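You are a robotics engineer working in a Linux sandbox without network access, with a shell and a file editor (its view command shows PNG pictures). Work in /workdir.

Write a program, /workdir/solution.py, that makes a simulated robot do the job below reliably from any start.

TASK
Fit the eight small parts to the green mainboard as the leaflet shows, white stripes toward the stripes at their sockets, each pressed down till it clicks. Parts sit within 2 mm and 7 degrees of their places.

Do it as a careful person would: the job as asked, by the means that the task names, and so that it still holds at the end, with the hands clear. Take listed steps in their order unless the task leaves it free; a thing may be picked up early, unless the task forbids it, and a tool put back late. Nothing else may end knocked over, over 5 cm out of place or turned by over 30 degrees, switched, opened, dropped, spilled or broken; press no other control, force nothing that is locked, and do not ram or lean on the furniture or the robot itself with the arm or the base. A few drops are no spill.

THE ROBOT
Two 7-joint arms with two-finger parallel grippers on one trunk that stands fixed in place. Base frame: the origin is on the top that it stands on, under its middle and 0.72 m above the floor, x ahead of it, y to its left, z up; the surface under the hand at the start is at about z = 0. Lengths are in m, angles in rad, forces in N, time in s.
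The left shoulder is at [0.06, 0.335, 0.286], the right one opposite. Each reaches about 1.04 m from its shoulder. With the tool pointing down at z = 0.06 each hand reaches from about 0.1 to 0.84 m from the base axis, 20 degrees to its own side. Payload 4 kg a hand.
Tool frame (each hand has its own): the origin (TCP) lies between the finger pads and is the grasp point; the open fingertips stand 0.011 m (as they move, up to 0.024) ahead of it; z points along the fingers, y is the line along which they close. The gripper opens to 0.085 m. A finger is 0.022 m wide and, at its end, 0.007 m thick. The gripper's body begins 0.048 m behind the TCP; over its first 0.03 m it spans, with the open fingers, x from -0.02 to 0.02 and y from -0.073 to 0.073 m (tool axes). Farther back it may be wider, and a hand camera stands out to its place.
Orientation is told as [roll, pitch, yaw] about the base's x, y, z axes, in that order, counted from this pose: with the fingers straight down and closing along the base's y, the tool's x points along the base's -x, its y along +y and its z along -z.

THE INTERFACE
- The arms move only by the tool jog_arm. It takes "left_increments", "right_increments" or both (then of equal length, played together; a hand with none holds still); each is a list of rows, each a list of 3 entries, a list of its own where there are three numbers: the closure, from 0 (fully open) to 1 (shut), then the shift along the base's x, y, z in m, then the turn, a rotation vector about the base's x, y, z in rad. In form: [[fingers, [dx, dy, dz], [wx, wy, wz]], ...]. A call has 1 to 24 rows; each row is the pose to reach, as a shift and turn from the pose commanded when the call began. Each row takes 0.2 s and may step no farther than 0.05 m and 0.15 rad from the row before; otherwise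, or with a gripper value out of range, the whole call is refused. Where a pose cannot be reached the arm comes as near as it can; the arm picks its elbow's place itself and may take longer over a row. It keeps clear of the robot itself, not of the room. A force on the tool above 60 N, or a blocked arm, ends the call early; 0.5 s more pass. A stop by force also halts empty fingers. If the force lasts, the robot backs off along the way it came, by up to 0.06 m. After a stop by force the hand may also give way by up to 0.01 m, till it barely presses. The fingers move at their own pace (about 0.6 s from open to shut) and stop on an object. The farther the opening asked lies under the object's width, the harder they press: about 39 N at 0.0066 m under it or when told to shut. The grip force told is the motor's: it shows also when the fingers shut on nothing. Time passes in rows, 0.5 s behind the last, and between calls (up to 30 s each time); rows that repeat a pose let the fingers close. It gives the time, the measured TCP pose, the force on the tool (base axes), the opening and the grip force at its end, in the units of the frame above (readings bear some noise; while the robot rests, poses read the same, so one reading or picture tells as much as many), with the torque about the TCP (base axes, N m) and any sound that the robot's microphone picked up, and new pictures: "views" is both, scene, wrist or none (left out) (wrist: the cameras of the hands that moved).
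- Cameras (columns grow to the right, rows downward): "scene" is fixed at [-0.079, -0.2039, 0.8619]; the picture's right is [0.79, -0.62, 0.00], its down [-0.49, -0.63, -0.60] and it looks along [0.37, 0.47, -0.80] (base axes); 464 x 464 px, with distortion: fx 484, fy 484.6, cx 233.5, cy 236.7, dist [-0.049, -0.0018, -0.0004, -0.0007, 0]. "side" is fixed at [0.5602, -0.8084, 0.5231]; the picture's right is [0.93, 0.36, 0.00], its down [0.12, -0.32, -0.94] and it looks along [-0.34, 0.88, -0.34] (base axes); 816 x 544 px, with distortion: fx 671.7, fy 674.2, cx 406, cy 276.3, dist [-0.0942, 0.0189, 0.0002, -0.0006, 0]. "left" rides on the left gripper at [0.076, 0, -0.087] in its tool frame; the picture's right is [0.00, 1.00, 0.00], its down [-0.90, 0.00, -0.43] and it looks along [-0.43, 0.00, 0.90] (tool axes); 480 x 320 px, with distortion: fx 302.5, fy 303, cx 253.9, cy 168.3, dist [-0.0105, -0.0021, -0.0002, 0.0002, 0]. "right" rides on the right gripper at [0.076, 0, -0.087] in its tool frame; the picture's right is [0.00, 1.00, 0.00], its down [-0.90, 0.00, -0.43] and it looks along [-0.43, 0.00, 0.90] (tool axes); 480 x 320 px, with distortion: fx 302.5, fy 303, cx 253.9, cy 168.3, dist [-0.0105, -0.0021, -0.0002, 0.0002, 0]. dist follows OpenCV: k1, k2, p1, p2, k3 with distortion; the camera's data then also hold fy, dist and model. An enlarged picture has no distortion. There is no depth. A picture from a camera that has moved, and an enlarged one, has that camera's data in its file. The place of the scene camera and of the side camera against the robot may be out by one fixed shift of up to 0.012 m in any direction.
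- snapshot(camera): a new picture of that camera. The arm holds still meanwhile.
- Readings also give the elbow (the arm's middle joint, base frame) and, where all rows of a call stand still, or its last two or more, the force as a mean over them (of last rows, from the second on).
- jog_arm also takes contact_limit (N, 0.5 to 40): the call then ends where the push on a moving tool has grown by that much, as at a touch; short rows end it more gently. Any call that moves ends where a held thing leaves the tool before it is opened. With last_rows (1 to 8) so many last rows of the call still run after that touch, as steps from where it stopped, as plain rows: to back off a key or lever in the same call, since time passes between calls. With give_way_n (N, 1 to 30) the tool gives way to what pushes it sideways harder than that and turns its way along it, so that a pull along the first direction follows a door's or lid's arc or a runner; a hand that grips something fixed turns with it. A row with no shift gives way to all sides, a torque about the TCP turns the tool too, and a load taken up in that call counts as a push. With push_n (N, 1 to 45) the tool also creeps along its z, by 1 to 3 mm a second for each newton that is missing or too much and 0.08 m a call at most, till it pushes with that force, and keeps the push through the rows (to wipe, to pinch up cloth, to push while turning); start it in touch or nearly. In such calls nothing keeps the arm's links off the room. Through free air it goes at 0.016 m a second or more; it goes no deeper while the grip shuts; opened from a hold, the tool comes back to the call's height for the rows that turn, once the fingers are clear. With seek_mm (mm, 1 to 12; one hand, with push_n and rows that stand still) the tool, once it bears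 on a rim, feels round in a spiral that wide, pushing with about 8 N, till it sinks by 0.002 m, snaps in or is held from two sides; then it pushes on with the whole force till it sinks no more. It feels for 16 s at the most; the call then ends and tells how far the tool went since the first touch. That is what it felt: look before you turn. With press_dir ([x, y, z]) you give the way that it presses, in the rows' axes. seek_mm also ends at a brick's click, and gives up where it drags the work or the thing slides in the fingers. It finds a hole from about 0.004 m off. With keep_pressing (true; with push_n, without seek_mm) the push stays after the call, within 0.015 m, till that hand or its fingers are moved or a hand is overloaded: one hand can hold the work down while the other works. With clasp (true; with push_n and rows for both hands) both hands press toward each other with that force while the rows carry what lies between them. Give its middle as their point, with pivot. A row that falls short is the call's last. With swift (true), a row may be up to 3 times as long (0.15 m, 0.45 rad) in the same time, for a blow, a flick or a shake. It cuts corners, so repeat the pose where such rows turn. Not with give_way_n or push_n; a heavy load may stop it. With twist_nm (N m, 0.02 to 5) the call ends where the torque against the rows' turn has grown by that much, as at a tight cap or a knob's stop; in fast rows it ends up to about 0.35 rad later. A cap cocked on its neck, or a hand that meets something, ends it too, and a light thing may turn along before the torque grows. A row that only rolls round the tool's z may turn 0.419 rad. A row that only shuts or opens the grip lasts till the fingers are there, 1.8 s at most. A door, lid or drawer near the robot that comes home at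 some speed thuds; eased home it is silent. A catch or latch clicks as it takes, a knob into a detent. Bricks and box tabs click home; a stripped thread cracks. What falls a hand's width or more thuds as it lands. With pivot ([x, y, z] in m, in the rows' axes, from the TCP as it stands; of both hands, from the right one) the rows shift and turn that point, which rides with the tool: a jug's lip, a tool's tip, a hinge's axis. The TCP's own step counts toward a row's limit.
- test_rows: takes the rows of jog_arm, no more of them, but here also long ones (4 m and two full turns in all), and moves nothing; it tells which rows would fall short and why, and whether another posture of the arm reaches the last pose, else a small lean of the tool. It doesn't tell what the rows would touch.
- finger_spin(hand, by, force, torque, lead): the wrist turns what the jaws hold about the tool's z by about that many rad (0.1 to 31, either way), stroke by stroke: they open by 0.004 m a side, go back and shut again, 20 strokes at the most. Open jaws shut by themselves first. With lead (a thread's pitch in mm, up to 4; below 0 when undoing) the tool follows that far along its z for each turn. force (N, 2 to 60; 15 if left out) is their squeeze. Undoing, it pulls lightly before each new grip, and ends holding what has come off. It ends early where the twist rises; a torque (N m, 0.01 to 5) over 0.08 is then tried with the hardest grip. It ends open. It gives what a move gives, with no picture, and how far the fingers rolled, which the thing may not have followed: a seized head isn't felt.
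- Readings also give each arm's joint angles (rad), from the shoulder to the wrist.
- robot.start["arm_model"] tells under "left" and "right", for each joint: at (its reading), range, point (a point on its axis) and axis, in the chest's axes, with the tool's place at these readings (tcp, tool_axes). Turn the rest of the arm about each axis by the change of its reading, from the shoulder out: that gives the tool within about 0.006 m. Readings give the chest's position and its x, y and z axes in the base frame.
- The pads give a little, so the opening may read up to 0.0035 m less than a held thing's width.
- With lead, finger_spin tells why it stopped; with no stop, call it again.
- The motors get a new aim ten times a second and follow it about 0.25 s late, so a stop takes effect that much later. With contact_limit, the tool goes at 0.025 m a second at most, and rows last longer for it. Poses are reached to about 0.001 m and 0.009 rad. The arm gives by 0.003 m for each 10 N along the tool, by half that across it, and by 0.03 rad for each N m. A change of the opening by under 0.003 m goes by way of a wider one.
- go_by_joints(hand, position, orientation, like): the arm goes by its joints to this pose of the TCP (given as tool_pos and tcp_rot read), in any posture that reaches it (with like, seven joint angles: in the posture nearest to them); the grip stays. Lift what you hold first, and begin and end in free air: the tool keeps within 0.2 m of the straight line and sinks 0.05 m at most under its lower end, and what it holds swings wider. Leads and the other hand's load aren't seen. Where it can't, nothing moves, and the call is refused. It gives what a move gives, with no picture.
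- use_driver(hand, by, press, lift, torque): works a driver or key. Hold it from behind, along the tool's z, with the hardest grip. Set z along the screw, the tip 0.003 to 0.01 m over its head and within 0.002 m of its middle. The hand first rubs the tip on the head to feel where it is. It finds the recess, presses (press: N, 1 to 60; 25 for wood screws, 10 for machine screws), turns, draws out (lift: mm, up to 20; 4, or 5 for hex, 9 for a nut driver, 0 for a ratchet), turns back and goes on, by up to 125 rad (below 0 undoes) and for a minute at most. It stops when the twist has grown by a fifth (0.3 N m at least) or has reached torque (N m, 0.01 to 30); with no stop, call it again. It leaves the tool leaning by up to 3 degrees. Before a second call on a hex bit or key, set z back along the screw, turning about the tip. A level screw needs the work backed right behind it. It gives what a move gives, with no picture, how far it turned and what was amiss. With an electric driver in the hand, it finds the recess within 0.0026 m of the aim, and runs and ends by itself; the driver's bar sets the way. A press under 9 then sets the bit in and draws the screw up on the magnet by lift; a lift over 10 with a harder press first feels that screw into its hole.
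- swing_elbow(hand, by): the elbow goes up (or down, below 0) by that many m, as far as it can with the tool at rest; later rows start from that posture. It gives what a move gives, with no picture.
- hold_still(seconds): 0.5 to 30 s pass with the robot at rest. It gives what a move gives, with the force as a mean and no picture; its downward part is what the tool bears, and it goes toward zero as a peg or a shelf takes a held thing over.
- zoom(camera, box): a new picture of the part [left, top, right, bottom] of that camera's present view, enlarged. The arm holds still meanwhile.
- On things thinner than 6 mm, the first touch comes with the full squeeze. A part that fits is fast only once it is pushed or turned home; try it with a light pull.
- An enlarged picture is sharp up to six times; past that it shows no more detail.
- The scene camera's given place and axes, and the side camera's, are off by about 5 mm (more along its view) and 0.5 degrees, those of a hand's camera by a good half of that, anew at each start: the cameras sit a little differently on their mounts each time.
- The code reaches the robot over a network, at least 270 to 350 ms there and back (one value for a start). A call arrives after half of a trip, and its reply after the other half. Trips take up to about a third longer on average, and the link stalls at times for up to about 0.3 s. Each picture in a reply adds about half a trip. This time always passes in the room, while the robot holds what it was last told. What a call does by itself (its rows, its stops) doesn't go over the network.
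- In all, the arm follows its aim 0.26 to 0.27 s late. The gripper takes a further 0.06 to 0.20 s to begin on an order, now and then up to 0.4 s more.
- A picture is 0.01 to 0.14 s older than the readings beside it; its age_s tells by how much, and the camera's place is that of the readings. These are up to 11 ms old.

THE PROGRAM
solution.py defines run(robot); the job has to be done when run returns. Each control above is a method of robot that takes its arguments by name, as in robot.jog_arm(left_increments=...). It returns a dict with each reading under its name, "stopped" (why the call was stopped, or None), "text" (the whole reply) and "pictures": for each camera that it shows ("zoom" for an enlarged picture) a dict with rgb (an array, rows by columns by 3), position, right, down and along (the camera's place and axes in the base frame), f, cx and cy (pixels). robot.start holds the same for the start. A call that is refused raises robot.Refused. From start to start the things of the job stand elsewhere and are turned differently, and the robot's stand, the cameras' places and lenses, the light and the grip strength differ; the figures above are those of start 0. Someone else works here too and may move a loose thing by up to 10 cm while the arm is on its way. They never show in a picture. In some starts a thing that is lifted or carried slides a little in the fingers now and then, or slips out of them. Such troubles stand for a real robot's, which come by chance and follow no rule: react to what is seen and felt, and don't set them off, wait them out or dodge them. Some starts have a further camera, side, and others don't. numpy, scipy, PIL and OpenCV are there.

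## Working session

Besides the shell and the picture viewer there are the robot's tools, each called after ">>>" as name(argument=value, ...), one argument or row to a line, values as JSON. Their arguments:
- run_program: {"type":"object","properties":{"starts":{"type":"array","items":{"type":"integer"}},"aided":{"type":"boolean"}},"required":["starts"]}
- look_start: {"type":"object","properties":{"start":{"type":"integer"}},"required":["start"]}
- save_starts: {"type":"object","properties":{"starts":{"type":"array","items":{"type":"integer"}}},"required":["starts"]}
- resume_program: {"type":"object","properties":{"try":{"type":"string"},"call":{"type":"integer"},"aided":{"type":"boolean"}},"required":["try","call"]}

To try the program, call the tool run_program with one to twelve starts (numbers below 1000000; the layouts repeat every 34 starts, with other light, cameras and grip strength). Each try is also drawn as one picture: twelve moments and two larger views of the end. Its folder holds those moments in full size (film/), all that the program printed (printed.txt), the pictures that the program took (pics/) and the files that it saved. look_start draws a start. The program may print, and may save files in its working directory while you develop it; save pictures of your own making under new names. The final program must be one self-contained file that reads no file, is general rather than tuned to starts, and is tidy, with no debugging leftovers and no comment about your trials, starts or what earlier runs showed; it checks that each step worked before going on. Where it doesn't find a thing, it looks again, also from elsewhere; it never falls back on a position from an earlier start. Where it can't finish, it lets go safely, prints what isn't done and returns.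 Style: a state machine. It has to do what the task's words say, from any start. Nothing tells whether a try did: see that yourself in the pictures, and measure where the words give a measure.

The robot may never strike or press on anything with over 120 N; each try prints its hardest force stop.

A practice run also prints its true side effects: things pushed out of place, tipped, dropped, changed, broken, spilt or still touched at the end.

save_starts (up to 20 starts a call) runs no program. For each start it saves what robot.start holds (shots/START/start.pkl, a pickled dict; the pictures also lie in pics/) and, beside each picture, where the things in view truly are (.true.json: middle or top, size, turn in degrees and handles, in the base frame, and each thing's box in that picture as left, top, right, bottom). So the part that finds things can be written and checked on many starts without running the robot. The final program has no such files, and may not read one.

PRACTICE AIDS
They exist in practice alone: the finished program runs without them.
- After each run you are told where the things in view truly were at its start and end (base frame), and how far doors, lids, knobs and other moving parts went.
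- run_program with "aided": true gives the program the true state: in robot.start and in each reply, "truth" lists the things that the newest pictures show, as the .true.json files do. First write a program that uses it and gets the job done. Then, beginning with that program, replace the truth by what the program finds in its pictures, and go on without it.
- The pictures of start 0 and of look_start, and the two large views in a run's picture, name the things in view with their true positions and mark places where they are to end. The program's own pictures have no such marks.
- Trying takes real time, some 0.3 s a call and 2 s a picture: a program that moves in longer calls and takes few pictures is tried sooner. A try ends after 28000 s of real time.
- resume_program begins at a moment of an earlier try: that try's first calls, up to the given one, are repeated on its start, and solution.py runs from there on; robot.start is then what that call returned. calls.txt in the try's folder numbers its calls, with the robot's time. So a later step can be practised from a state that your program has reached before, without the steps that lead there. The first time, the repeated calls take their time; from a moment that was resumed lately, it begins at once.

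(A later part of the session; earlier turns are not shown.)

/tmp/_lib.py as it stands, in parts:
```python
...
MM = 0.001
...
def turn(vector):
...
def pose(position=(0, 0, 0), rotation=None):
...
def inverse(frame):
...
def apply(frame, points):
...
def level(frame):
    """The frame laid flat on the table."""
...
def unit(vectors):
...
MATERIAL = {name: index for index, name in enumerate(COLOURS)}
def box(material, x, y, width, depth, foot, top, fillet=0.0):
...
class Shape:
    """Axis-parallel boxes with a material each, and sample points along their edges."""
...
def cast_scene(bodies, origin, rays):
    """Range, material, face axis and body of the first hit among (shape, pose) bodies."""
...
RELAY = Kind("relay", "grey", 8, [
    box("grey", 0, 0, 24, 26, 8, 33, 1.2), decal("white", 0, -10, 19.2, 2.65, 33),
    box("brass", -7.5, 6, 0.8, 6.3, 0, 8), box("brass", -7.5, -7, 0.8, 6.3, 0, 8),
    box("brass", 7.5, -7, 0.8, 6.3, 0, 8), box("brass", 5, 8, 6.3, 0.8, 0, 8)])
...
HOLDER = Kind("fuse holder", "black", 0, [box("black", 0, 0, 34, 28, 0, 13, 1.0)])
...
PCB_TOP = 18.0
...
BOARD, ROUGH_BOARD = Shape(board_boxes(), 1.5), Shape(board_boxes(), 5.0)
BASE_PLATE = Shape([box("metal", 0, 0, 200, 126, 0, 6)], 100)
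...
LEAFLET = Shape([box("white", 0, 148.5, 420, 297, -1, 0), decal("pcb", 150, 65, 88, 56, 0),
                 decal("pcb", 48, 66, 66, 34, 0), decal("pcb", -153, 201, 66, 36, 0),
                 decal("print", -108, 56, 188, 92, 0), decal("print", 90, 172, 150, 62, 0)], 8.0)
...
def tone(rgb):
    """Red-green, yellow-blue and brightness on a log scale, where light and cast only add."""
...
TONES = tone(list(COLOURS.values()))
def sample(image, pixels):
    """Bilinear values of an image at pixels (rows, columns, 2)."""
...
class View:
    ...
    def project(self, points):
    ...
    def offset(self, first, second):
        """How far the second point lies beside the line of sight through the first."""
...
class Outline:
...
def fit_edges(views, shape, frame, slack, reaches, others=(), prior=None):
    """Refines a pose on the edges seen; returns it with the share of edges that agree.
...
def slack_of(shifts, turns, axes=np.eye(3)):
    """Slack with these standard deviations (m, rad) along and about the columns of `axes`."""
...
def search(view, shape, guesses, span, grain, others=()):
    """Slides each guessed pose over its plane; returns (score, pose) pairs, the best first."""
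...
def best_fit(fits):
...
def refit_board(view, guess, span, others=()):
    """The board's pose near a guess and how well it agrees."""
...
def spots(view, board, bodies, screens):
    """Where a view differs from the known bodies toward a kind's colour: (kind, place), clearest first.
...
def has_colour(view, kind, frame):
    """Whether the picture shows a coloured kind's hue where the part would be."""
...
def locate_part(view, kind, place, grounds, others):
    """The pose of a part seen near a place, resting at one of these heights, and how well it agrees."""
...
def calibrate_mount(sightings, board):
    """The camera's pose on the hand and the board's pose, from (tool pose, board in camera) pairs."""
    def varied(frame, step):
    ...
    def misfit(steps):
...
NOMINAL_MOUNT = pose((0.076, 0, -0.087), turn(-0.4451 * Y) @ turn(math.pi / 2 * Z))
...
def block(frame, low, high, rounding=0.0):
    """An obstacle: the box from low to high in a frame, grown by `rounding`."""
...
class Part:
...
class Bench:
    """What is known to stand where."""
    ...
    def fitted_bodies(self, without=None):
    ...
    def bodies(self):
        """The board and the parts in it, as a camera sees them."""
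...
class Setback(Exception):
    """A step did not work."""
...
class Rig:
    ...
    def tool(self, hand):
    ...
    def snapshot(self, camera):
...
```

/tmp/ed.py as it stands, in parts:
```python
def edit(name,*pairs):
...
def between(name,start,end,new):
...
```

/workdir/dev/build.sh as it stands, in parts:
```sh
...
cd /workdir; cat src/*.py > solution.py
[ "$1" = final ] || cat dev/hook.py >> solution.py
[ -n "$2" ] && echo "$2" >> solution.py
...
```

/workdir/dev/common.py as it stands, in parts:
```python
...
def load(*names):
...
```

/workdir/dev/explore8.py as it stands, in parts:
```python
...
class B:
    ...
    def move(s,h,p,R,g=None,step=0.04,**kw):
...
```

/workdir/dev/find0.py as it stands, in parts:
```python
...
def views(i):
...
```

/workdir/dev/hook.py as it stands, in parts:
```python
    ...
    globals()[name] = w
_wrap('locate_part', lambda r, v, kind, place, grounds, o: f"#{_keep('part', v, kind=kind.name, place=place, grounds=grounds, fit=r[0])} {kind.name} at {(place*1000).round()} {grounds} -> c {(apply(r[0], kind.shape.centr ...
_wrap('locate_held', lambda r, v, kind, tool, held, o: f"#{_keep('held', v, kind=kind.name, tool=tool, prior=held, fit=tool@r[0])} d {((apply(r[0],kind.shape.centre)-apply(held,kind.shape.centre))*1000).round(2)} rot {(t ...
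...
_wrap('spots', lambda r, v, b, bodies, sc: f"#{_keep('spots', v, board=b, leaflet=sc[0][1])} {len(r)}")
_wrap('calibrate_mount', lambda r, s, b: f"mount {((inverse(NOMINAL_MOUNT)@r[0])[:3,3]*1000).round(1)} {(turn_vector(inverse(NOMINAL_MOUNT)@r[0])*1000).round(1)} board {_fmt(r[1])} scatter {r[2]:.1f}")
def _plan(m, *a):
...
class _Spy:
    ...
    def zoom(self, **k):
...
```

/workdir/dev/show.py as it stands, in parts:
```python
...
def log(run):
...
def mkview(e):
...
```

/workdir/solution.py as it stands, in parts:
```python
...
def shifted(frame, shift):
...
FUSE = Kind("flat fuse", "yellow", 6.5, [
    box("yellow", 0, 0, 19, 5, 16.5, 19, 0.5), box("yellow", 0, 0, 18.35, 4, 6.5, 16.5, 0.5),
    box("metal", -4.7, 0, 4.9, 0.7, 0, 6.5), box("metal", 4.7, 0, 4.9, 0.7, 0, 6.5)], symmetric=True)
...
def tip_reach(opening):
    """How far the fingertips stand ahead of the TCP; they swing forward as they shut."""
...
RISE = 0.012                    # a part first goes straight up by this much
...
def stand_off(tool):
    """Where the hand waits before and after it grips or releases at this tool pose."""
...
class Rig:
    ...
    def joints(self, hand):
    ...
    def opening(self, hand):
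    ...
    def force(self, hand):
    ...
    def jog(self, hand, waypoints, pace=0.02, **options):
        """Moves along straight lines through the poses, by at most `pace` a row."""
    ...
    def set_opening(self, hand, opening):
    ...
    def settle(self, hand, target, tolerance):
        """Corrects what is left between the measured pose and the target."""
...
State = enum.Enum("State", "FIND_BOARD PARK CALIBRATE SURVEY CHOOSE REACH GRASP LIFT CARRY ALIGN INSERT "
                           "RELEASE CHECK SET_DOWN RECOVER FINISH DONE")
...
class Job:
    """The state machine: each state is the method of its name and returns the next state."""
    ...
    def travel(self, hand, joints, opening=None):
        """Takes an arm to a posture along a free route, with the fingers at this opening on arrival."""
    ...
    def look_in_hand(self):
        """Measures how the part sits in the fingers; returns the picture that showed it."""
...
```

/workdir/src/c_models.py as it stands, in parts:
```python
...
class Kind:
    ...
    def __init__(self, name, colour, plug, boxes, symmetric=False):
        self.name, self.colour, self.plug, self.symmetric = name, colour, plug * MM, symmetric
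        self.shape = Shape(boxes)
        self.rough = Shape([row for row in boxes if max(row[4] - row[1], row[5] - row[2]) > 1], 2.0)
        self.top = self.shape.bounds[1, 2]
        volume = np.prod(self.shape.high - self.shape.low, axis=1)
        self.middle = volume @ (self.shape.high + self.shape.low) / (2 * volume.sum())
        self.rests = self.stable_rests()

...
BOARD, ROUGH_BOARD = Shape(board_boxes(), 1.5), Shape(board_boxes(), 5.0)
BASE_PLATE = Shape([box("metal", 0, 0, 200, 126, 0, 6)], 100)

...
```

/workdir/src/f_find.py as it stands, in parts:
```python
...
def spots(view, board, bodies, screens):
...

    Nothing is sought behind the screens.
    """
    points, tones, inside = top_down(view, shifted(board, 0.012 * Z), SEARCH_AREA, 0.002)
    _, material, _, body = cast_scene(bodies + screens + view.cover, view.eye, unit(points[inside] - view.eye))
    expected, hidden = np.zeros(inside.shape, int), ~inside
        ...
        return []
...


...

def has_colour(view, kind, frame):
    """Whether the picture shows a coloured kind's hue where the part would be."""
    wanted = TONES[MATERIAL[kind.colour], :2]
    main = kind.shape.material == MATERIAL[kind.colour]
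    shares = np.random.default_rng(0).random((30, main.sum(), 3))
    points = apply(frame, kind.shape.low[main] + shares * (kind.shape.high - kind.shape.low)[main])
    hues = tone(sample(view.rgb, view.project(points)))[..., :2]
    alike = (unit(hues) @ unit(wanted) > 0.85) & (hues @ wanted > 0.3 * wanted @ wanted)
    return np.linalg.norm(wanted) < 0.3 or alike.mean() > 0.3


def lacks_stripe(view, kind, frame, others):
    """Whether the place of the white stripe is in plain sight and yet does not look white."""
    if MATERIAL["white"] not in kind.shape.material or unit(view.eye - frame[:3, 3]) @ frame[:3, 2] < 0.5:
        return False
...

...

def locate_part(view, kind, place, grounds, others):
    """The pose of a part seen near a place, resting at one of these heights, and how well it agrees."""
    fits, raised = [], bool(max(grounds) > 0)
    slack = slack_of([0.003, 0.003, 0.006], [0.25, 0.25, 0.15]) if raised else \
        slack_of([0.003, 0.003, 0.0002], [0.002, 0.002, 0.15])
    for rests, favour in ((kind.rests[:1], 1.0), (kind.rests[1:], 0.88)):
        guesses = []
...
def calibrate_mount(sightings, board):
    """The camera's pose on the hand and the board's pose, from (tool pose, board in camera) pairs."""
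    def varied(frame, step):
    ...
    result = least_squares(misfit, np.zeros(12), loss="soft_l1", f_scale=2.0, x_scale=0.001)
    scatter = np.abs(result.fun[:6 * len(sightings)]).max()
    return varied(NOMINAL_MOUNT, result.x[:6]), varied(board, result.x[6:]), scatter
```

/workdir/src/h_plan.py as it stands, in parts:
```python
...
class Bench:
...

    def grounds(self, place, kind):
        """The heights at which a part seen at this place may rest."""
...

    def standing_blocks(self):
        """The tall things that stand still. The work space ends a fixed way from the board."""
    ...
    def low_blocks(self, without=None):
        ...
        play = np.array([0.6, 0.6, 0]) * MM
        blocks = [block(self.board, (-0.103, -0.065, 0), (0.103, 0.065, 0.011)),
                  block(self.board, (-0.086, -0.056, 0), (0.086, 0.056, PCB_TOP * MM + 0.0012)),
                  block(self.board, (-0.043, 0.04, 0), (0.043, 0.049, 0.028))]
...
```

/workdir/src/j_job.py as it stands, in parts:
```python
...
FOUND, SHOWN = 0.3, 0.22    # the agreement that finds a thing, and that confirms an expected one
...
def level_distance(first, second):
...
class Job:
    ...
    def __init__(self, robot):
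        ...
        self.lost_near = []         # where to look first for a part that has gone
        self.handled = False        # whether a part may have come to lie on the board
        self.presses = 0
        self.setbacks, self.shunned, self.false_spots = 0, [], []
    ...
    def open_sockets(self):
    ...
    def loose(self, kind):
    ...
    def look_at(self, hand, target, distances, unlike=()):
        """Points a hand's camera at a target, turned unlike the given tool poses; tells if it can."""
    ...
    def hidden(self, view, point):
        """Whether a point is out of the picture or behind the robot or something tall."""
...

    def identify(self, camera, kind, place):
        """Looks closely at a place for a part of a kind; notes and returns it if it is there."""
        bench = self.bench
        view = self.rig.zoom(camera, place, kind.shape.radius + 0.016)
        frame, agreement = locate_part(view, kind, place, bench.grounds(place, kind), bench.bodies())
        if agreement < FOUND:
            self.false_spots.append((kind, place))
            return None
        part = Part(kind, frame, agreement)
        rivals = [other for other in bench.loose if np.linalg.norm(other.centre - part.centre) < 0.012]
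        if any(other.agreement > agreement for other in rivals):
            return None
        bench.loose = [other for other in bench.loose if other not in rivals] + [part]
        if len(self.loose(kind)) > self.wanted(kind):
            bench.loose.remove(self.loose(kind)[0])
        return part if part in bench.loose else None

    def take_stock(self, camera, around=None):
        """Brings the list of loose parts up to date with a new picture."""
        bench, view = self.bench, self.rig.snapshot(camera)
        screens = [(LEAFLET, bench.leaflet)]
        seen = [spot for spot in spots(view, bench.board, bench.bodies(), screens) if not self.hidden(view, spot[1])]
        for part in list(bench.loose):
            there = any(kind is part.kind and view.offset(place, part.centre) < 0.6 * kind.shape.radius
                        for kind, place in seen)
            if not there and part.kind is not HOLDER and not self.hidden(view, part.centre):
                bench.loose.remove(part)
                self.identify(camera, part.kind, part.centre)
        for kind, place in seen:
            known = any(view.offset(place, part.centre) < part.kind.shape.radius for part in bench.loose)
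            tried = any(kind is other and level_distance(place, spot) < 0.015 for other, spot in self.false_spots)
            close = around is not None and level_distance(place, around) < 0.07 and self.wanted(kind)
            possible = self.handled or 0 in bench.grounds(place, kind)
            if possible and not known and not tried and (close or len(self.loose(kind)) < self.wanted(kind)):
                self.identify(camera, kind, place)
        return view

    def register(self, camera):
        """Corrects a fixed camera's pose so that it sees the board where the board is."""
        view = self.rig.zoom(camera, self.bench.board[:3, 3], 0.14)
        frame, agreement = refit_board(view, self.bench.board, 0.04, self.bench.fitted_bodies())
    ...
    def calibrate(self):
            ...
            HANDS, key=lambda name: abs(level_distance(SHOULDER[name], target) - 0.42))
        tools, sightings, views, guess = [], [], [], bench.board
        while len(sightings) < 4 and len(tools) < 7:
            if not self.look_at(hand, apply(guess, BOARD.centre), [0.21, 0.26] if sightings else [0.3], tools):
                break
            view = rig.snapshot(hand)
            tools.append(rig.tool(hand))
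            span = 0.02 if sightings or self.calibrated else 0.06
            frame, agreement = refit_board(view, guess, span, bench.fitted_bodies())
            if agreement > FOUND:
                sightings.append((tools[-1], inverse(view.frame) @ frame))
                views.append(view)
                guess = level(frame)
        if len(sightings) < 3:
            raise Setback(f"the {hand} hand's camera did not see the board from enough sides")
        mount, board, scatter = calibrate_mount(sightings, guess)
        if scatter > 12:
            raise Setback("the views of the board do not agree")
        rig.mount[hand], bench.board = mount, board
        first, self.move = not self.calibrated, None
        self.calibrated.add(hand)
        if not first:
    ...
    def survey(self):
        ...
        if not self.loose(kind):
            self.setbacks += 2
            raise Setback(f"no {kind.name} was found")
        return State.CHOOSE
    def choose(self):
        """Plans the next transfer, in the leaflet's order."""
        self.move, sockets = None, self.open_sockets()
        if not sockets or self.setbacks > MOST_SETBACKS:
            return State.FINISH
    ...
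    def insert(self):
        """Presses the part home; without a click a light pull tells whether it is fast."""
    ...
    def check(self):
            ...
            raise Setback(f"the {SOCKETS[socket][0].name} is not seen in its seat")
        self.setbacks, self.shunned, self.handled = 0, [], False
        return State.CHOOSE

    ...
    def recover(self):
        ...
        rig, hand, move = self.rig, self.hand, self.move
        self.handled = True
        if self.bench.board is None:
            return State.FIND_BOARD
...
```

View /workdir/view/a.png

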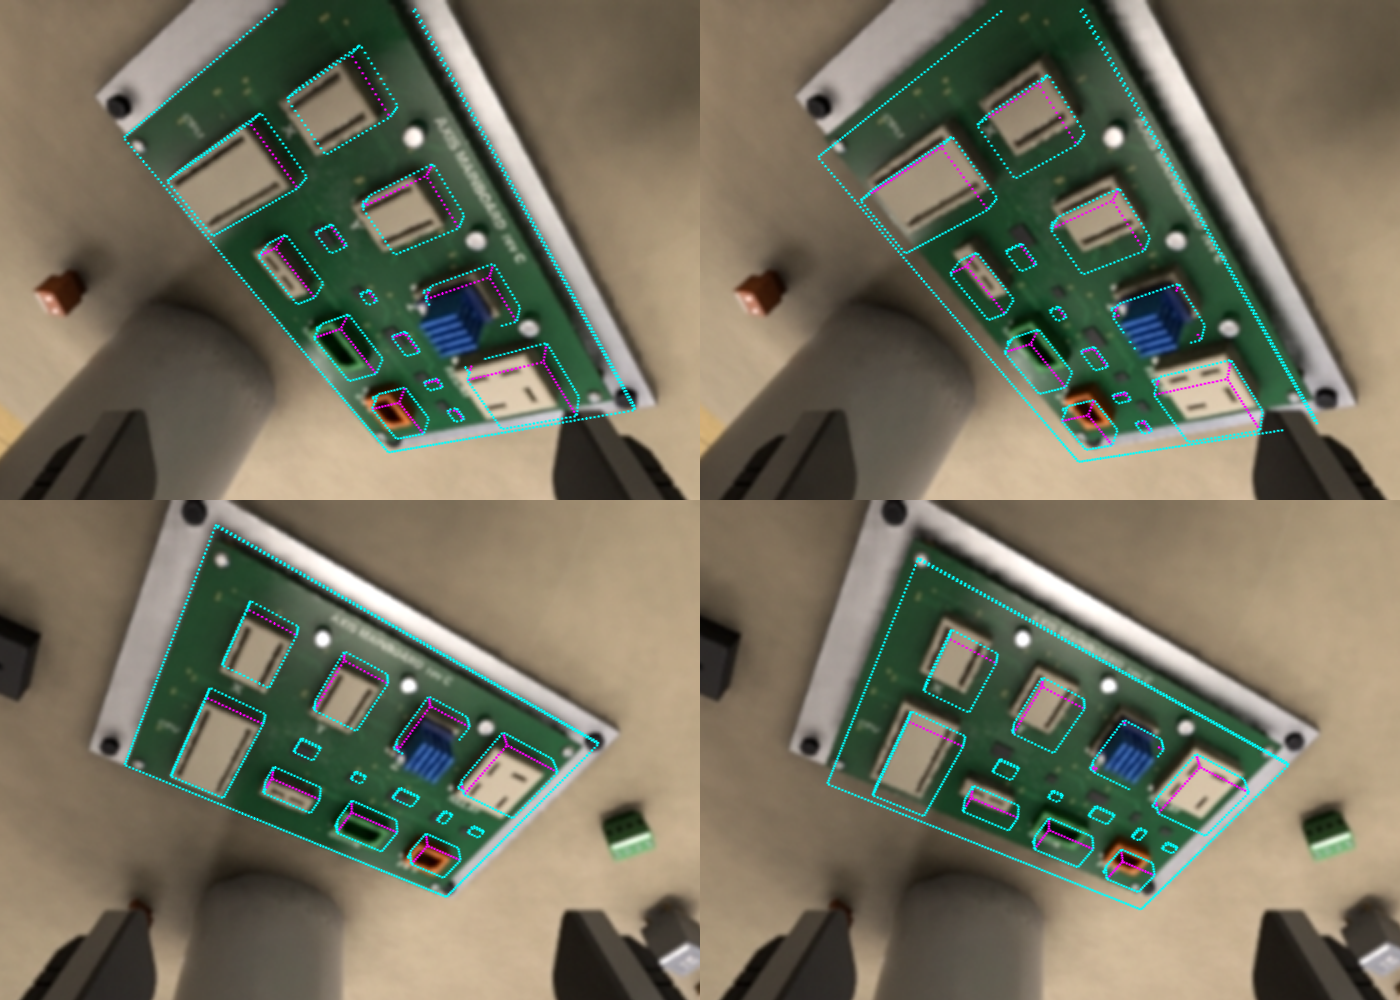

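```bash
cd /workdir && export OMP_NUM_THREADS=1 OPENBLAS_NUM_THREADS=1; python3 - <<'E'
import sys; sys.path.insert(0,'dev'); from ed import *
between('f','def refit_board','def locate_board','''def refit_board(view, guess, span, others=()):
    """The board's pose near a guess and how well it agrees."""
    slack, fits = slack_of([0.008, 0.008, 0.005], [0.012, 0.012, 0.04]), []
    for height in (0, -0.006, 0.006):
        turns = [guess @ pose(height * Z, turn(yaw * Z)) for yaw in (0, -0.04, 0.04)]
        start = search(view, ROUGH_BOARD, turns, span, 0.0015, others)[0][1]
        fits.append(fit_edges([view], BOARD, start, slack, np.array([3, 2, 1.5, 1]) * MM, others))
    return best_fit(fits)


''')
E
cat > dev/cal3.py <<'E'
from col1 import *
for d in sorted(glob.glob('/workdir/runs/01[01]_*')):
    L=pickle.load(open(d+'/log.pkl','rb')); B=Bench(); B.board=L['board']; sock=None; o=[]
    for l in open(d+'/printed.txt'):
        m=re.search(r'plan_transfer.* socket (\d)',l)
        if m: sock=int(m[1])
        if 'seated?' in l: B.seated.add(sock)
        m=re.search(r'refit_board \[.*?\] #(\d+)',l)
        if not m: continue
        e=L['log'][int(m[1])]; old=float(l.split()[-1])
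        F,a=refit_board(mkview(e),level(L['board']),0.025,B.fitted_bodies())
        if abs(a-old)>0.02 or a<0.45: o.append(f"#{m[1]} {old:.2f}>{a:.2f} d{np.linalg.norm(F[:3,3]-e['fit'][:3,3])*1000:.1f}")
    print(d[-11:],o,flush=True)
E
time python3 dev/cal3.py
```

```text
/010_start1 ['#2 0.44>0.44 d0.0']
010_start22 ['#2 0.49>0.59 d1.4']
/010_start4 ['#2 0.42>0.44 d3.1']
/010_start9 ['#0 0.25>0.59 d33.7', '#5 0.44>0.44 d0.1']
/011_start1 []
011_start16 []
011_start18 []
/011_start2 ['#6 0.59>0.65 d4.0']
011_start23 ['#6 0.47>0.51 d11.3', '#26 0.39>0.47 d5.1', '#28 0.30>0.43 d9.9', '#31 0.38>0.47 d8.9', '#32 0.41>0.42 d1.8', '#35 0.38>0.46 d9.3', '#36 0.42>0.43 d2.8', '#39 0.37>0.46 d9.2', '#43 0.41>0.50 d10.9', '#47 0.38>0.45 d9.1']
011_start28 ['#6 0.30>0.35 d14.7']
011_start33 ['#6 0.41>0.46 d8.4']
/011_start5 ['#54 0.35>0.36 d1.1', '#56 0.44>0.44 d0.0']
real	3m24.268s
user	3m14.177s
sys	0m8.353s
```

```bash
cd /workdir && export OMP_NUM_THREADS=1 OPENBLAS_NUM_THREADS=1; python3 - <<'E'
import sys; sys.path.insert(0,'dev'); from ed import *
edit('c','box("metal", 0, 0, 200, 126, 0, 6)','box("metal", 0, 0, 204, 128, 0, 6)',
'''        self.shape = Shape(boxes)
''','''        self.plain = colour in ("grey", "black")    # a colour that many other things have too
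        self.shape = Shape(boxes)
''')
between('f','def has_colour','def lacks_stripe','''def has_colour(view, kind, frame):
    """Whether the picture shows the kind's hue where the part would be."""
    wanted = TONES[MATERIAL[kind.colour], :2]
    main = kind.shape.material == MATERIAL[kind.colour]
    shares = np.random.default_rng(0).random((100, main.sum(), 3))
    points = apply(frame, kind.shape.low[main] + shares * (kind.shape.high - kind.shape.low)[main])
    hues = tone(sample(view.rgb, view.project(points))).reshape(-1, 3)[:, :2]
    if kind.plain:
        usual = np.median(hues, axis=0)
        return np.linalg.norm(usual) < 0.4 and np.mean(np.linalg.norm(hues - usual, axis=1) < 0.17) > 0.55
    return np.mean((unit(hues) @ unit(wanted) > 0.85) & (hues @ wanted > 0.3 * wanted @ wanted)) > 0.3


''')
edit('f','''def locate_part(view, kind, place, grounds, others):
    """The pose of a part seen near a place, resting at one of these heights, and how well it agrees."""
''','''def locate_part(view, kind, place, grounds, others, toppled):
    """The pose of a part seen near a place and how well it agrees.

    The part rests at one of the heights `grounds`; it is in its usual rest unless it may have toppled.
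    """
''','''((kind.rests[:1], 1.0), (kind.rests[1:], 0.88)):''','''((kind.rests[:1], 1.0), (kind.rests[1:], 0.88))[:1 + toppled]:''',
'''    _, material, _, body = cast_scene(bodies + screens''','''    inside &= unit(view.eye - points)[..., 2] > 0.3
    _, material, _, body = cast_scene(bodies + screens''',
'''    """The camera's pose on the hand and the board's pose, from (tool pose, board in camera) pairs."""''',
'''    """The camera's pose on the hand, the board's pose and each sighting's misfit.

    A sighting is the tool's pose and the board's pose in the camera's frame.
    """''',
'''    scatter = np.abs(result.fun[:6 * len(sightings)]).max()
    return varied(NOMINAL_MOUNT, result.x[:6]), varied(board, result.x[6:]), scatter''',
'''    misfits = np.abs(result.fun[:6 * len(sightings)]).reshape(-1, 6).max(1)
    return varied(NOMINAL_MOUNT, result.x[:6]), varied(board, result.x[6:]), misfits''')
between('h','    def grounds(self','    def standing_blocks','''    def beside_board(self, place):
        """How far a place lies outside the plate that carries the board."""
        return np.max(np.abs(apply(inverse(self.board), place)[:2]) - BASE_PLATE.size[:2] / 2)

    def grounds(self, place):
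        """The heights at which a part seen at this place may rest."""
        outside = self.beside_board(place)
        if outside < -0.009:
            return [PCB_TOP * MM, 0.026]
        return [0.0] if outside > 0.003 else [0.0, BASE_PLATE.bounds[1, 2]]

''')
edit('h','''        blocks = [block(self.board, (-0.103, -0.065, 0), (0.103, 0.065, 0.011)),
''','''        blocks = [block(self.board, (-0.103, -0.065, 0), (0.103, 0.065, 0.0065)),
                  block(self.board, (-0.101, -0.063, 0), (-0.089, 0.063, 0.011)),
                  block(self.board, (0.089, -0.063, 0), (0.101, 0.063, 0.011)),
''')
edit('j','''        self.handled = False        # whether a part may have come to lie on the board
''','''        self.strayed = set()        # the kinds of which a part may lie anywhere and any way up
''')
between('j','    def identify(self','    def register(self','''    def identify(self, camera, kind, place):
        """Looks closely at a place for a part of a kind; notes and returns it if it is there."""
        bench, strayed = self.bench, kind in self.strayed
        view = self.rig.zoom(camera, place, kind.shape.radius + 0.016)
        frame, agreement = locate_part(view, kind, place, bench.grounds(place) if strayed else [0.0],
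                                       bench.bodies(), toppled=strayed or not kind.plain)
        part = Part(kind, frame, agreement)
        if agreement < FOUND + 0.1 * (kind is HOLDER) or (
                not strayed and bench.beside_board(part.centre) < 0.4 * kind.shape.size.min()):
            self.false_spots.append((kind, place))
            return None
        rivals = [other for other in bench.loose if level_distance(other.centre, part.centre) < 0.012]
        if any(other.agreement > agreement for other in rivals):
            return None
        bench.loose = [other for other in bench.loose if other not in rivals] + [part]
        if len(self.loose(kind)) > self.wanted(kind):
            bench.loose.remove(self.loose(kind)[0])
        return part if part in bench.loose else None

    def worth_a_look(self, view, kind, place, around):
        """Whether a spot of a kind's colour may be a part that is missing, or one moved close to `around`."""
        bench = self.bench
        if any(kind is other and level_distance(place, spot) < 0.015 for other, spot in self.false_spots):
            return False
        if any(view.offset(place, part.centre) < part.kind.shape.radius for part in bench.loose
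               if kind is not RELAY or part.kind is not HOLDER):
            return False
        on_table = bench.beside_board(place) > (0.003 if kind.plain else -0.009)
        if len(self.loose(kind)) < self.wanted(kind):
            return on_table or kind in self.strayed
        close = around is not None and level_distance(place, around) < 0.07
        return close and on_table and kind is not HOLDER and self.wanted(kind) > 0

    def take_stock(self, camera, around=None):
        """Brings the list of loose parts up to date with a new picture."""
        bench, view = self.bench, self.rig.snapshot(camera)
        screens = [(LEAFLET, bench.leaflet)]
        seen = [spot for spot in spots(view, bench.board, bench.bodies(), screens) if not self.hidden(view, spot[1])]
        for part in list(bench.loose):
            there = any(kind is part.kind and view.offset(place, part.centre) < 0.6 * kind.shape.radius
                        for kind, place in seen)
            if not there and part.kind is not HOLDER and not self.hidden(view, part.centre):
                bench.loose.remove(part)
                self.identify(camera, part.kind, part.centre)
        for kind, place in seen:
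            if self.worth_a_look(view, kind, place, around):
                self.identify(camera, kind, place)

''')
between('j','        tools, sightings, views, guess = [], [], [], bench.board','        first, self.move = not','''        tools, sightings, views, guess = [], [], [], bench.board
        while True:
            if len(tools) > 8 or not self.look_at(hand, apply(guess, BOARD.centre),
                                                  [0.21, 0.26] if sightings else [0.3], tools):
                raise Setback(f"the {hand} hand's camera gave no agreeing views of the board")
            view = rig.snapshot(hand)
            tools.append(rig.tool(hand))
            span = 0.02 if sightings or self.calibrated else 0.06
            frame, agreement = refit_board(view, guess, span, bench.fitted_bodies())
            if agreement > FOUND:
                sightings.append((tools[-1], inverse(view.frame) @ frame))
                views.append(view)
                guess = level(frame)
            if len(sightings) == 4:
                mount, board, misfits = calibrate_mount(sightings, guess)
                if misfits.max() < len(tools):
                    break
                del sightings[misfits.argmax()], views[misfits.argmax()]
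        rig.mount[hand], bench.board = mount, board
''')
edit('j','''            self.setbacks += 2
            raise Setback(f"no {kind.name} was found")''','''            self.setbacks += 2 * (kind in self.strayed)
            self.strayed.add(kind)
            raise Setback(f"no {kind.name} was found")''',
'''        self.setbacks, self.shunned, self.handled = 0, [], False
''','''        self.setbacks, self.shunned, self.strayed = 0, [], set()
''','''        self.handled = True
''','''        if self.taken_at is not None:
            self.strayed.add(move.part.kind)
''','''        self.move, sockets = None, self.open_sockets()
''','''        self.move, self.taken_at, sockets = None, None, self.open_sockets()
''')
edit('dev/hook.py',"lambda r, v, kind, place, grounds, o:","lambda r, v, kind, place, grounds, o, toppled:","scatter {r[2]:.1f}","scatter {r[2].round(1)}")
E
python3 dev/plan0.py 28
```

```text
28 [0.255 0.205]:[2160, 1759] dri:rx0/0=1.1r2 dri:rx10/10=0.6 dri:rx30/30=1.4r2 pro:rx10/10=2.1 rel:ry0/0=0.4 fla:lx47/40=6.3r2 mot:rx0/0=1.2r2 pow:rx0/0=0.3 43s
```

```bash
cd /workdir && export OMP_NUM_THREADS=1 OPENBLAS_NUM_THREADS=1; cat > dev/exp_fuse.py <<'E'

# ==== fuse grip experiment
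import random as _random
class Exp(Job):
    n = 0
    def open_sockets(self): return [5, 0, 1, 2, 3, 4, 6, 7]
    def missing(self): return [] if self.loose(FUSE) and (self.n or len(self.bench.loose) > 3) else [FUSE]
    def choose(self):
        self.setbacks, self.shunned = 0, []
        if self.n >= _N: return State.DONE
        return Job.choose(self)
    def grasp(self):
        rig, hand, move = self.rig, self.hand, self.move
        if move.socket is None: return Job.grasp(self)
        self.n += 1; u, extra = _CASES[self.n % len(_CASES)]
        F = move.part.frame; nominal = F @ move.grip.tool
        target = shifted(nominal, u * MM * unit(F[:3, 2] * (1, 1, 0)))
        def err(): 
            d = rig.tool(hand)[:3, 3] - target[:3, 3]; return f"[{d @ F[:3,0]*1000:.1f} {d @ F[:3,2]*1000:.1f} {d[2]*1000:.1f}]"
        if rig.jog(hand, [stand_off(target), shifted(target, RISE * Z)], pace=0.012, contact_limit=5): raise Setback("met")
        o = err()
        rig.settle(hand, shifted(target, RISE * Z), 1.0 * MM); o += err()
        if not rig.jog(hand, [shifted(rig.aim[hand], -(RISE - 0.003) * Z)], pace=0.003, contact_limit=3):
            o += err(); rig.settle(hand, shifted(target, 0.003 * Z), 0.4 * MM); o += err()
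        depth = rig.tool(hand)[2, 3] - target[2, 3] + extra * MM
        s = rig.jog(hand, [shifted(rig.aim[hand], -depth * Z)], pace=0.001, contact_limit=3); o += ' down' + err() + f"{'T' if s else ''} F{rig.force(hand)[2]}"
        rig.set_opening(hand, 0); o += ' shut' + err() + f" F{rig.force(hand)[2]}"
        self.taken_at = rig.tool(hand)
        print(f"EXP {self.n} u {u} extra {extra} {move.grip.family} w {rig.opening(hand)*1000:.1f} g {rig.reading[hand+'_grasp_force']} {o}")
        if abs(rig.opening(hand) - move.grip.width) > 2 * MM: raise Setback("EXP no close")
        self.held = shifted(inverse(move.grip.tool), (inverse(self.taken_at) @ nominal)[:3, 3] * (1, 0, 1))
        self.bench.loose.remove(move.part)
        return State.LIFT
    def tell(self, tag):
        c = apply(self.held, (0, 0, 0.01775)) * 1000
        print(f"EXP   {tag} w {self.rig.opening(self.hand)*1000:.1f} side {11-abs(c[0]):.1f} tip {tip_reach(0.019)*1000-c[2]:.1f} ang {math.degrees(math.acos(-self.held[2,2])):.0f}")
    def carry(self):
        if self.move.socket is None: return Job.carry(self)
        self.tell('lifted'); back = self.rig.joints(self.hand); ws = []
        for k in range(2):
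            Job.carry(self); ws.append(self.rig.opening(self.hand)); self.travel(self.hand, back); ws.append(self.rig.opening(self.hand))
        self.look_in_hand(); self.tell(f'back {np.round(np.array(ws)*1000,1)}')
        self.move.socket, self.move.goal, self.presses = None, self.move.part.frame, 1
        return State.SET_DOWN
def run(robot):
    job = Exp(_Spy(robot))
    try: job.run()
    except Exception: print(_tb.format_exc())
    _pickle.dump(dict(log=_LOG, board=job.bench.board, mount=job.rig.mount, leaflet=job.bench.leaflet), open('log.pkl', 'wb'))
E
cat > dev/exp.sh <<'E'
#!/bin/sh
cd /workdir; cat src/*.py dev/hook.py dev/$1 > solution.py; echo "$2" >> solution.py
cat >> solution.py <<'F'
import builtins as _b
_full = open('full.txt', 'w') if __name__ != 'solution' or True else None
def print(*a):
    s = ' '.join(map(str, a)); _full.write(s + '\n'); _full.flush()
    if s.startswith(('EXP', 'Traceback')) or s[:3].isupper() and ':' in s[:12]: _b.print(s[:230])
F
E
chmod +x dev/exp.sh; dev/exp.sh exp_fuse.py "_N = 14; _CASES = [(0,1.2),(-2,1.2),(2,1.2),(0,0),(-1,2.0),(1,2.0),(-3.5,1.2)]"; cp solution.py /tmp/x.py; cd /tmp && python3 -c "import x"
```

```text
(no output)
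```

>>> run_program(
  starts=[4,9],
  aided=true,
)

```text
start 4: the program did not end by itself; ended at 3844 s after 2681 calls; force stops 0; side effects: none; picture: runs/012_start4/film.png
truly, at the start (base frame, m): driver module middle [0.33, 0.477, 0.012], turned 74.0 degrees; driver module middle [0.225, 0.509, 0.012], turned 9.0 degrees; driver module middle [0.147, 0.228, 0.012], turned -11.0 degrees; processor module middle [0.179, 0.18, 0.01], turned 101.0 degrees; plug-in relay middle [0.183, 0.304, 0.017], turned -55.0 degrees; flat fuse middle [0.425, 0.161, 0.002], turned -14.0 degrees; motor connector middle [0.419, 0.436, 0.011], turned -179.0 degrees; power connector middle [0.169, 0.103, 0.011], turned -126.0 degrees; thumb nut middle [0.355, -0.084, 0.022], turned -90.0 degrees; ring roller middle [0.301, -0.072, 0.019], turned -90.0 degrees; thumb nut middle [0.355, -0.136, 0.022], turned -90.0 degrees; ring roller middle [0.263, -0.072, 0.019], turned -90.0 degrees; ring roller middle [0.301, -0.11, 0.019], turned -90.0 degrees; peg holder middle [0.315, -0.11, 0.008], turned -90.0 degrees; ring roller middle [0.263, -0.11, 0.019], turned -90.0 degrees; ring roller middle [0.301, -0.148, 0.019], turned -90.0 degrees
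truly, at the end (base frame, m): driver module middle [0.33, 0.477, 0.012], turned 74.0 degrees; driver module middle [0.225, 0.509, 0.012], turned 9.0 degrees; driver module middle [0.147, 0.228, 0.012], turned -11.0 degrees; processor module middle [0.179, 0.18, 0.01], turned 101.0 degrees; plug-in relay middle [0.183, 0.304, 0.017], turned -55.0 degrees; flat fuse middle [0.452, 0.188, 0.002], turned 149.0 degrees; motor connector middle [0.419, 0.436, 0.011], turned -179.0 degrees; power connector middle [0.169, 0.103, 0.011], turned -126.0 degrees; mainboard leaflet middle [0.571, 0.363, 0.133], turned -94.0 degrees; thumb nut middle [0.355, -0.084, 0.022], turned -90.0 degrees; ring roller middle [0.301, -0.072, 0.019], turned -90.0 degrees; ring roller middle [0.263, -0.072, 0.019], turned -90.0 degrees; ring roller middle [0.301, -0.11, 0.019], turned -90.0 degrees; peg holder middle [0.315, -0.11, 0.008], turned -90.0 degrees; thumb nut middle [0.355, -0.136, 0.022], turned -90.0 degrees; fuse holder middle [0.27, 0.405, 0.007], turned -90.0 degrees
lat fuse
CHOOSE: no way was found to take the flat fuse
CHOOSE: no way was found to take the flat fuse
CHOOSE: no way was found to take the flat fuse
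CHOOSE: no way was found to take the flat fuse
CHOOSE: no way was found to take the flat fuse
CHOOSE: no way was found to take the flat fuse
CHOOSE: no way was found to take the flat fuse
CHOOSE: no way was found to take the flat fuse
CHOOSE: no way was found to take the flat fuse
CHOOSE: no way was found to take the flat fuse
CHOOSE: no way was found to take the flat fuse
CHOOSE: no way was found to take the flat fuse
CHOOSE: no way was found to take the flat fuse
CHOOSE: no way was found to take the flat fuse
CHOOSE: no way was found to take the flat fuse
CHOOSE: no way was found to take the flat fuse
CHOOSE: no way was found to take the flat fuse
CHOOSE: no way was found to take the flat fuse
CHOOSE: no way was found to take the flat fuse
CHOOSE: no way was found to take the flat fuse
CHOOSE: no way was found to take the flat fuse
CHOOSE: no way was found to take the flat fuse
CHOOSE: no way was found to take the flat fuse
CHOOSE: no way was found to take the flat fuse
CHOOSE: no way was found to take the flat fuse
CHOOSE: no way was found to take the flat fuse
CHOOSE: no way was found to take the flat fuse
CHOOSE: no way was found to take the flat fuse
CHOOSE: no way was found to take the flat fuse
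CHOOSE: no way was found to take the flat fuse
CHOOSE: no way was found to take the flat fuse
CHOOSE: no way was found to take the flat fuse
CHOOSE: no way was found to take the flat fuse
CHOOSE: no way was found to take the flat fuse
CHOOSE: no way was found to take the flat fuse
CHOOSE: no way was found to take the flat fuse
CHOOSE: no way was found to take the flat fuse
CHOOSE: no way was found to take the flat fuse
CHOOSE: no way was found to take the flat fuse
CHOOSE: no way was found to take the flat fuse
CHOOSE: no way was found to take the flat fuse
CHOOSE: no way was found to take the flat fuse
CHOOSE: no way was found to take the flat fuse
CHOOSE: no way was found to take the flat fuse
CHOOSE: no way was found to take the flat fuse
CHOOSE: no way was found to take the flat fuse
CHOOSE: no way was found to take the flat fuse
CHOOSE: no way was found to take the flat fuse
CHOOSE: no way was found to take the flat fuse
CHOOSE: no way was found to take the flat fuse
CHOOSE: no way was found to take the flat fuse
CHOOSE: no way was found to take the flat fuse
CHOOSE: no way was found to take the flat fuse

start 9: the program ran to its end; ended at 1330 s after 537 calls; force stops 0; side effects: none; picture: runs/012_start9/film.png
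truly, at the start (base frame, m): driver module middle [0.189, 0.554, 0.012], turned -88.0 degrees; driver module middle [0.366, 0.393, 0.012], turned -124.0 degrees; driver module middle [0.246, 0.156, 0.012], turned -143.0 degrees; processor module middle [0.286, 0.659, 0.01], turned 88.0 degrees; plug-in relay middle [0.268, 0.5, 0.017], turned 169.0 degrees; flat fuse middle [0.389, 0.543, 0.002], turned 9.0 degrees; motor connector middle [0.361, 0.435, 0.011], turned -169.0 degrees; power connector middle [0.316, 0.205, 0.011], turned 177.0 degrees; thumb nut middle [0.255, 0.016, 0.022], turned -90.0 degrees; thumb nut middle [0.255, -0.036, 0.022], turned -90.0 degrees; mainboard leaflet middle [0.528, 0.379, 0.133], turned -91.0 degrees; ring roller middle [0.201, 0.028, 0.019], turned -90.0 degrees; ring roller middle [0.201, -0.01, 0.019], turned -90.0 degrees; reducer leaflet middle [0.529, -0.175, 0.133], turned -90.0 degrees; peg holder middle [0.215, -0.01, 0.008], turned -90.0 degrees; ring roller middle [0.201, -0.048, 0.019], turned -90.0 degrees
truly, at the end (base frame, m): driver module middle [0.189, 0.554, 0.012], turned -88.0 degrees; driver module middle [0.366, 0.393, 0.012], turned -124.0 degrees; driver module middle [0.246, 0.156, 0.012], turned -143.0 degrees; processor module middle [0.286, 0.659, 0.01], turned 88.0 degrees; plug-in relay middle [0.268, 0.5, 0.017], turned 169.0 degrees; flat fuse middle [0.269, 0.582, 0.002], turned 49.0 degrees; motor connector middle [0.361, 0.435, 0.011], turned -169.0 degrees; power connector middle [0.316, 0.205, 0.011], turned 177.0 degrees; fuse holder middle [0.17, 0.505, 0.007], turned -90.0 degrees; mainboard leaflet middle [0.554, 0.377, 0.133], turned -90.0 degrees
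-0.1 shut[0.1 -0.3 -0.1] F1.1
EXP   lifted w 19.3 side 2.2 tip 1.4 ang 40
EXP   back [19.3 19.3 19.3 19.3] w 19.3 side 2.1 tip 1.4 ang 41
EXP 6 u -3.5 extra 1.2 (0, 320, 1) w 19.3 g 32.7 [0.6 0.6 10.3][0.5 0.7 12.3][0.2 0.1 3.4][-0.6 -0.6 3.1] down[-1.0 0.2 -0.4] F0.8 shut[-1.2 0.5 -0.1] F4.5
EXP   lifted w 19.3 side 0.1 tip 4.1 ang 40
EXP   back [19.3 19.3 19.3 19.3] w 19.3 side 0.3 tip 4.3 ang 40
EXP 7 u 0 extra 1.2 (0, 320, 1) w 19.5 g 33.0 [-0.0 0.6 11.3][-0.0 0.6 11.3][1.1 0.2 2.5][0.1 0.2 3.5] down[-0.8 0.4 0.1] F-0.2 shut[-0.7 0.3 0.1] F0.7
EXP   lifted w 19.5 side 2.1 tip 1.3 ang 41
EXP   back [19.5 19.5 19.5 19.5] w 19.5 side 2.1 tip 1.2 ang 41
EXP 8 u -2 extra 1.2 (0, 320, 1) w 19.1 g 32.7 [0.2 -0.4 10.7][0.9 0.5 12.3][-1.1 0.7 4.0][0.3 0.2 2.8] down[0.6 0.7 -0.4]T F0.5 shut[0.6 0.8 -0.1] F0.9
EXP   lifted w 19.1 side 1.0 tip 2.3 ang 40
EXP   back [19.1 19.1 19.1 19.1] w 19.1 side 1.0 tip 2.3 ang 40
EXP 9 u 2 extra 1.2 (0, 320, 1) w 19.2 g 32.5 [0.1 0.1 11.3][0.1 0.1 11.3][-0.9 0.4 3.3][0.5 0.9 3.2] down[0.2 -0.2 -0.2] F1.8 shut[-0.0 -0.0 0.1] F3.5
EXP   lifted w 19.2 side 2.7 tip 0.6 ang 41
EXP   back [19.2 19.2 19.2 19.2] w 19.2 side 2.6 tip 0.5 ang 41
EXP 10 u 0 extra 0 (0, 320, 1) w 19.4 g 32.8 [-1.1 0.8 12.5][0.5 1.6 12.5][0.8 -0.6 2.6][-0.2 1.0 3.2] down[-0.6 1.2 -0.1] F-0.6 shut[-0.6 1.3 0.0] F0.1
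EXP   lifted w 19.4 side 2.9 tip 0.4 ang 41
EXP   back [19.4 19.4 19.4 19.4] w 19.4 side 2.9 tip 0.4 ang 42
EXP 11 u -1 extra 2.0 (0, 310, 1) w 19.2 g 33.2 [-1.4 2.0 11.1][0.4 0.2 12.7][0.1 -1.4 3.7][-0.1 0.1 3.0] down[0.3 0.6 -0.3]T F1.6 shut[0.0 0.5 0.0] F0.7
EXP   lifted w 19.2 side -0.2 tip 3.6 ang 50
EXP   back [19.2 19.2 19.2 19.2] w 19.2 side -0.0 tip 3.8 ang 51
EXP 12 u 1 extra 2.0 (0, 310, 1) w 18.9 g 32.7 [-0.3 1.6 10.8][0.4 0.7 12.3][-0.4 -1.0 3.5][-0.3 -0.1 2.3] down[-0.2 -0.4 -0.5] F1.0 shut[-0.4 0.1 -0.1] F4.7
EXP   lifted w 18.9 side 1.1 tip 2.7 ang 52
EXP   back [18.9 18.9 18.9 18.9] w 18.9 side 1.0 tip 2.3 ang 52
EXP 13 u -3.5 extra 1.2 (0, 310, 1) w 18.7 g 33.2 [-0.6 0.6 11.7][-0.6 0.6 11.7][-0.2 -0.2 2.8][0.2 -0.2 2.9] down[0.0 -0.6 0.1] F0.3 shut[0.1 -0.5 0.1] F0.1
EXP   lifted w 18.7 side -4.5 tip 3.8 ang 67
EXP   back [18.7 18.7 18.7 18.7] w 18.7 side -4.9 tip 3.3 ang 67
EXP 14 u 0 extra 1.2 (0, 310, 1) w 19.0 g 32.1 [-0.7 0.2 11.2][0.5 0.9 11.8][1.5 -0.1 3.6][0.6 0.3 3.7] down[0.0 1.8 -0.7]T F-0.1 shut[0.2 1.9 -0.3] F1.3
EXP   lifted w 19.0 side 1.7 tip 2.1 ang 50
EXP   back [19. 19. 19. 19.] w 19.0 side 1.5 tip 1.8 ang 52
```

```bash
cd /workdir; for s in 4 9; do grep "^EXP\|^[A-Z_]*: " runs/012_start$s/printed.txt | uniq | head -42 | sed 's/\[.*\] *down/down/' | cut -c1-150; done; ls runs/012_start4
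```

```text
EXP 1 u -2 extra 1.2 (0, 320, 1) w 19.3 g 28.6 down[0.7 0.1 -0.4] F-0.4 shut[0.8 0.2 -0.1] F-0.2
EXP   lifted w 19.3 side 1.2 tip 3.2 ang 40
EXP   back [19.3 19.3 19.3 19.3] w 19.3 side 1.3 tip 3.3 ang 40
EXP 2 u 2 extra 1.2 (0, 320, 1) w 19.1 g 28.4 down[-0.1 0.1 -0.4] F1.8 shut[0.2 0.6 -0.1] F3.3
EXP   lifted w 19.1 side 3.4 tip 0.0 ang 40
EXP   back [19.1 19.1 19.1 19.1] w 19.1 side 3.4 tip -0.0 ang 41
EXP 3 u 0 extra 0 (0, 320, 1) w 19.3 g 28.4 down[-1.6 0.5 0.2] F-0.6 shut[-1.6 0.6 0.4] F1.1
EXP   lifted w 19.3 side 2.6 tip 0.4 ang 40
EXP   back [19.3 19.3 19.3 19.3] w 19.3 side 2.5 tip 0.5 ang 41
EXP 4 u -1 extra 2.0 (0, 320, 1) w 19.2 g 28.9 down[-0.2 -0.2 -0.4]T F-0.1 shut[-0.3 -0.1 -0.1] F1.3
EXP   lifted w 19.2 side 1.3 tip 2.6 ang 40
EXP   back [19.2 19.2 19.2 19.2] w 19.2 side 1.5 tip 2.7 ang 40
EXP 5 u 1 extra 2.0 (0, 320, 1) w 19.2 g 29.4 down[-0.1 -0.1 -0.7]T F1.4 shut[0.5 -0.4 -0.2] F1.3
EXP   lifted w 19.2 side 2.5 tip 1.6 ang 41
EXP   back [19.2 19.2 19.2 19.2] w 19.2 side 2.5 tip 1.8 ang 41
EXP 6 u -3.5 extra 1.2 (0, 320, 1) w 19.2 g 28.5 down[0.6 -0.4 -0.3] F0.2 shut[0.7 0.0 -0.3] F2.7
EXP   lifted w 19.2 side -0.3 tip 5.1 ang 40
CARRY: a move was stopped: stopped (left hand): the held thing left the tool; the commanded pose is now the measured one
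GRASP: the fingers did not close on the flat fuse as planned
CHOOSE: no way was found to take the flat fuse
EXP 1 u -2 extra 1.2 (0, 320, 1) w 19.5 g 32.9 down[1.4 -1.2 -0.5]T F0.6 shut[1.5 -1.1 -0.1] F2.1
EXP   lifted w 19.5 side 0.6 tip 3.3 ang 40
EXP   back [19.5 19.5 19.5 19.5] w 19.5 side -0.9 tip -0.6 ang 22
EXP 2 u 2 extra 1.2 (0, 320, 1) w 19.1 g 32.6 down[0.1 0.8 -0.3] F1.9 shut[0.2 0.9 -0.0] F1.0
EXP   lifted w 19.1 side 4.0 tip -0.5 ang 41
EXP   back [19.1 19.1 19.1 19.1] w 19.1 side 4.0 tip -0.5 ang 42
EXP 3 u 0 extra 0 (0, 320, 1) w 19.2 g 33.1 down[0.5 -0.2 0.1] F0.1 shut[0.4 -0.2 0.1] F0.6
EXP   lifted w 19.2 side 1.6 tip 1.6 ang 40
EXP   back [19.2 19.2 19.2 19.2] w 19.2 side 1.5 tip 1.5 ang 40
EXP 4 u -1 extra 2.0 (0, 320, 1) w 19.1 g 33.1 down[0.4 -0.5 -0.4]T F0.7 shut[0.4 -0.3 -0.1] F1.6
EXP   lifted w 19.1 side 0.6 tip 3.0 ang 40
EXP   back [19.1 19.1 19.1 19.1] w 19.1 side 0.6 tip 3.0 ang 41
EXP 5 u 1 extra 2.0 (0, 320, 1) w 19.3 g 33.0 down[0.1 -0.3 -0.4]T F-0.1 shut[0.1 -0.3 -0.1] F1.1
EXP   lifted w 19.3 side 2.2 tip 1.4 ang 40
EXP   back [19.3 19.3 19.3 19.3] w 19.3 side 2.1 tip 1.4 ang 41
EXP 6 u -3.5 extra 1.2 (0, 320, 1) w 19.3 g 32.7 down[-1.0 0.2 -0.4] F0.8 shut[-1.2 0.5 -0.1] F4.5
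EXP   lifted w 19.3 side 0.1 tip 4.1 ang 40
EXP   back [19.3 19.3 19.3 19.3] w 19.3 side 0.3 tip 4.3 ang 40
EXP 7 u 0 extra 1.2 (0, 320, 1) w 19.5 g 33.0 down[-0.8 0.4 0.1] F-0.2 shut[-0.7 0.3 0.1] F0.7
EXP   lifted w 19.5 side 2.1 tip 1.3 ang 41
EXP   back [19.5 19.5 19.5 19.5] w 19.5 side 2.1 tip 1.2 ang 41
EXP 8 u -2 extra 1.2 (0, 320, 1) w 19.1 g 32.7 down[0.6 0.7 -0.4]T F0.5 shut[0.6 0.8 -0.1] F0.9
EXP   lifted w 19.1 side 1.0 tip 2.3 ang 40
EXP   back [19.1 19.1 19.1 19.1] w 19.1 side 1.0 tip 2.3 ang 40
EXP 9 u 2 extra 1.2 (0, 320, 1) w 19.2 g 32.5 down[0.2 -0.2 -0.2] F1.8 shut[-0.0 -0.0 0.1] F3.5
EXP   lifted w 19.2 side 2.7 tip 0.6 ang 41
EXP   back [19.2 19.2 19.2 19.2] w 19.2 side 2.6 tip 0.5 ang 41
EXP 10 u 0 extra 0 (0, 320, 1) w 19.4 g 32.8 down[-0.6 1.2 -0.1] F-0.6 shut[-0.6 1.3 0.0] F0.1
EXP   lifted w 19.4 side 2.9 tip 0.4 ang 41
EXP   back [19.4 19.4 19.4 19.4] w 19.4 side 2.9 tip 0.4 ang 42
EXP 11 u -1 extra 2.0 (0, 310, 1) w 19.2 g 33.2 down[0.3 0.6 -0.3]T F1.6 shut[0.0 0.5 0.0] F0.7
EXP   lifted w 19.2 side -0.2 tip 3.6 ang 50
EXP   back [19.2 19.2 19.2 19.2] w 19.2 side -0.0 tip 3.8 ang 51
EXP 12 u 1 extra 2.0 (0, 310, 1) w 18.9 g 32.7 down[-0.2 -0.4 -0.5] F1.0 shut[-0.4 0.1 -0.1] F4.7
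EXP   lifted w 18.9 side 1.1 tip 2.7 ang 52
EXP   back [18.9 18.9 18.9 18.9] w 18.9 side 1.0 tip 2.3 ang 52
EXP 13 u -3.5 extra 1.2 (0, 310, 1) w 18.7 g 33.2 down[0.0 -0.6 0.1] F0.3 shut[0.1 -0.5 0.1] F0.1
EXP   lifted w 18.7 side -4.5 tip 3.8 ang 67
EXP   back [18.7 18.7 18.7 18.7] w 18.7 side -4.9 tip 3.3 ang 67
EXP 14 u 0 extra 1.2 (0, 310, 1) w 19.0 g 32.1 down[0.0 1.8 -0.7]T F-0.1 shut[0.2 1.9 -0.3] F1.3
EXP   lifted w 19.0 side 1.7 tip 2.1 ang 50
EXP   back [19. 19. 19. 19.] w 19.0 side 1.5 tip 1.8 ang 52
calls.txt
film
film.png
full.txt
pics
printed.txt
solution.py
```

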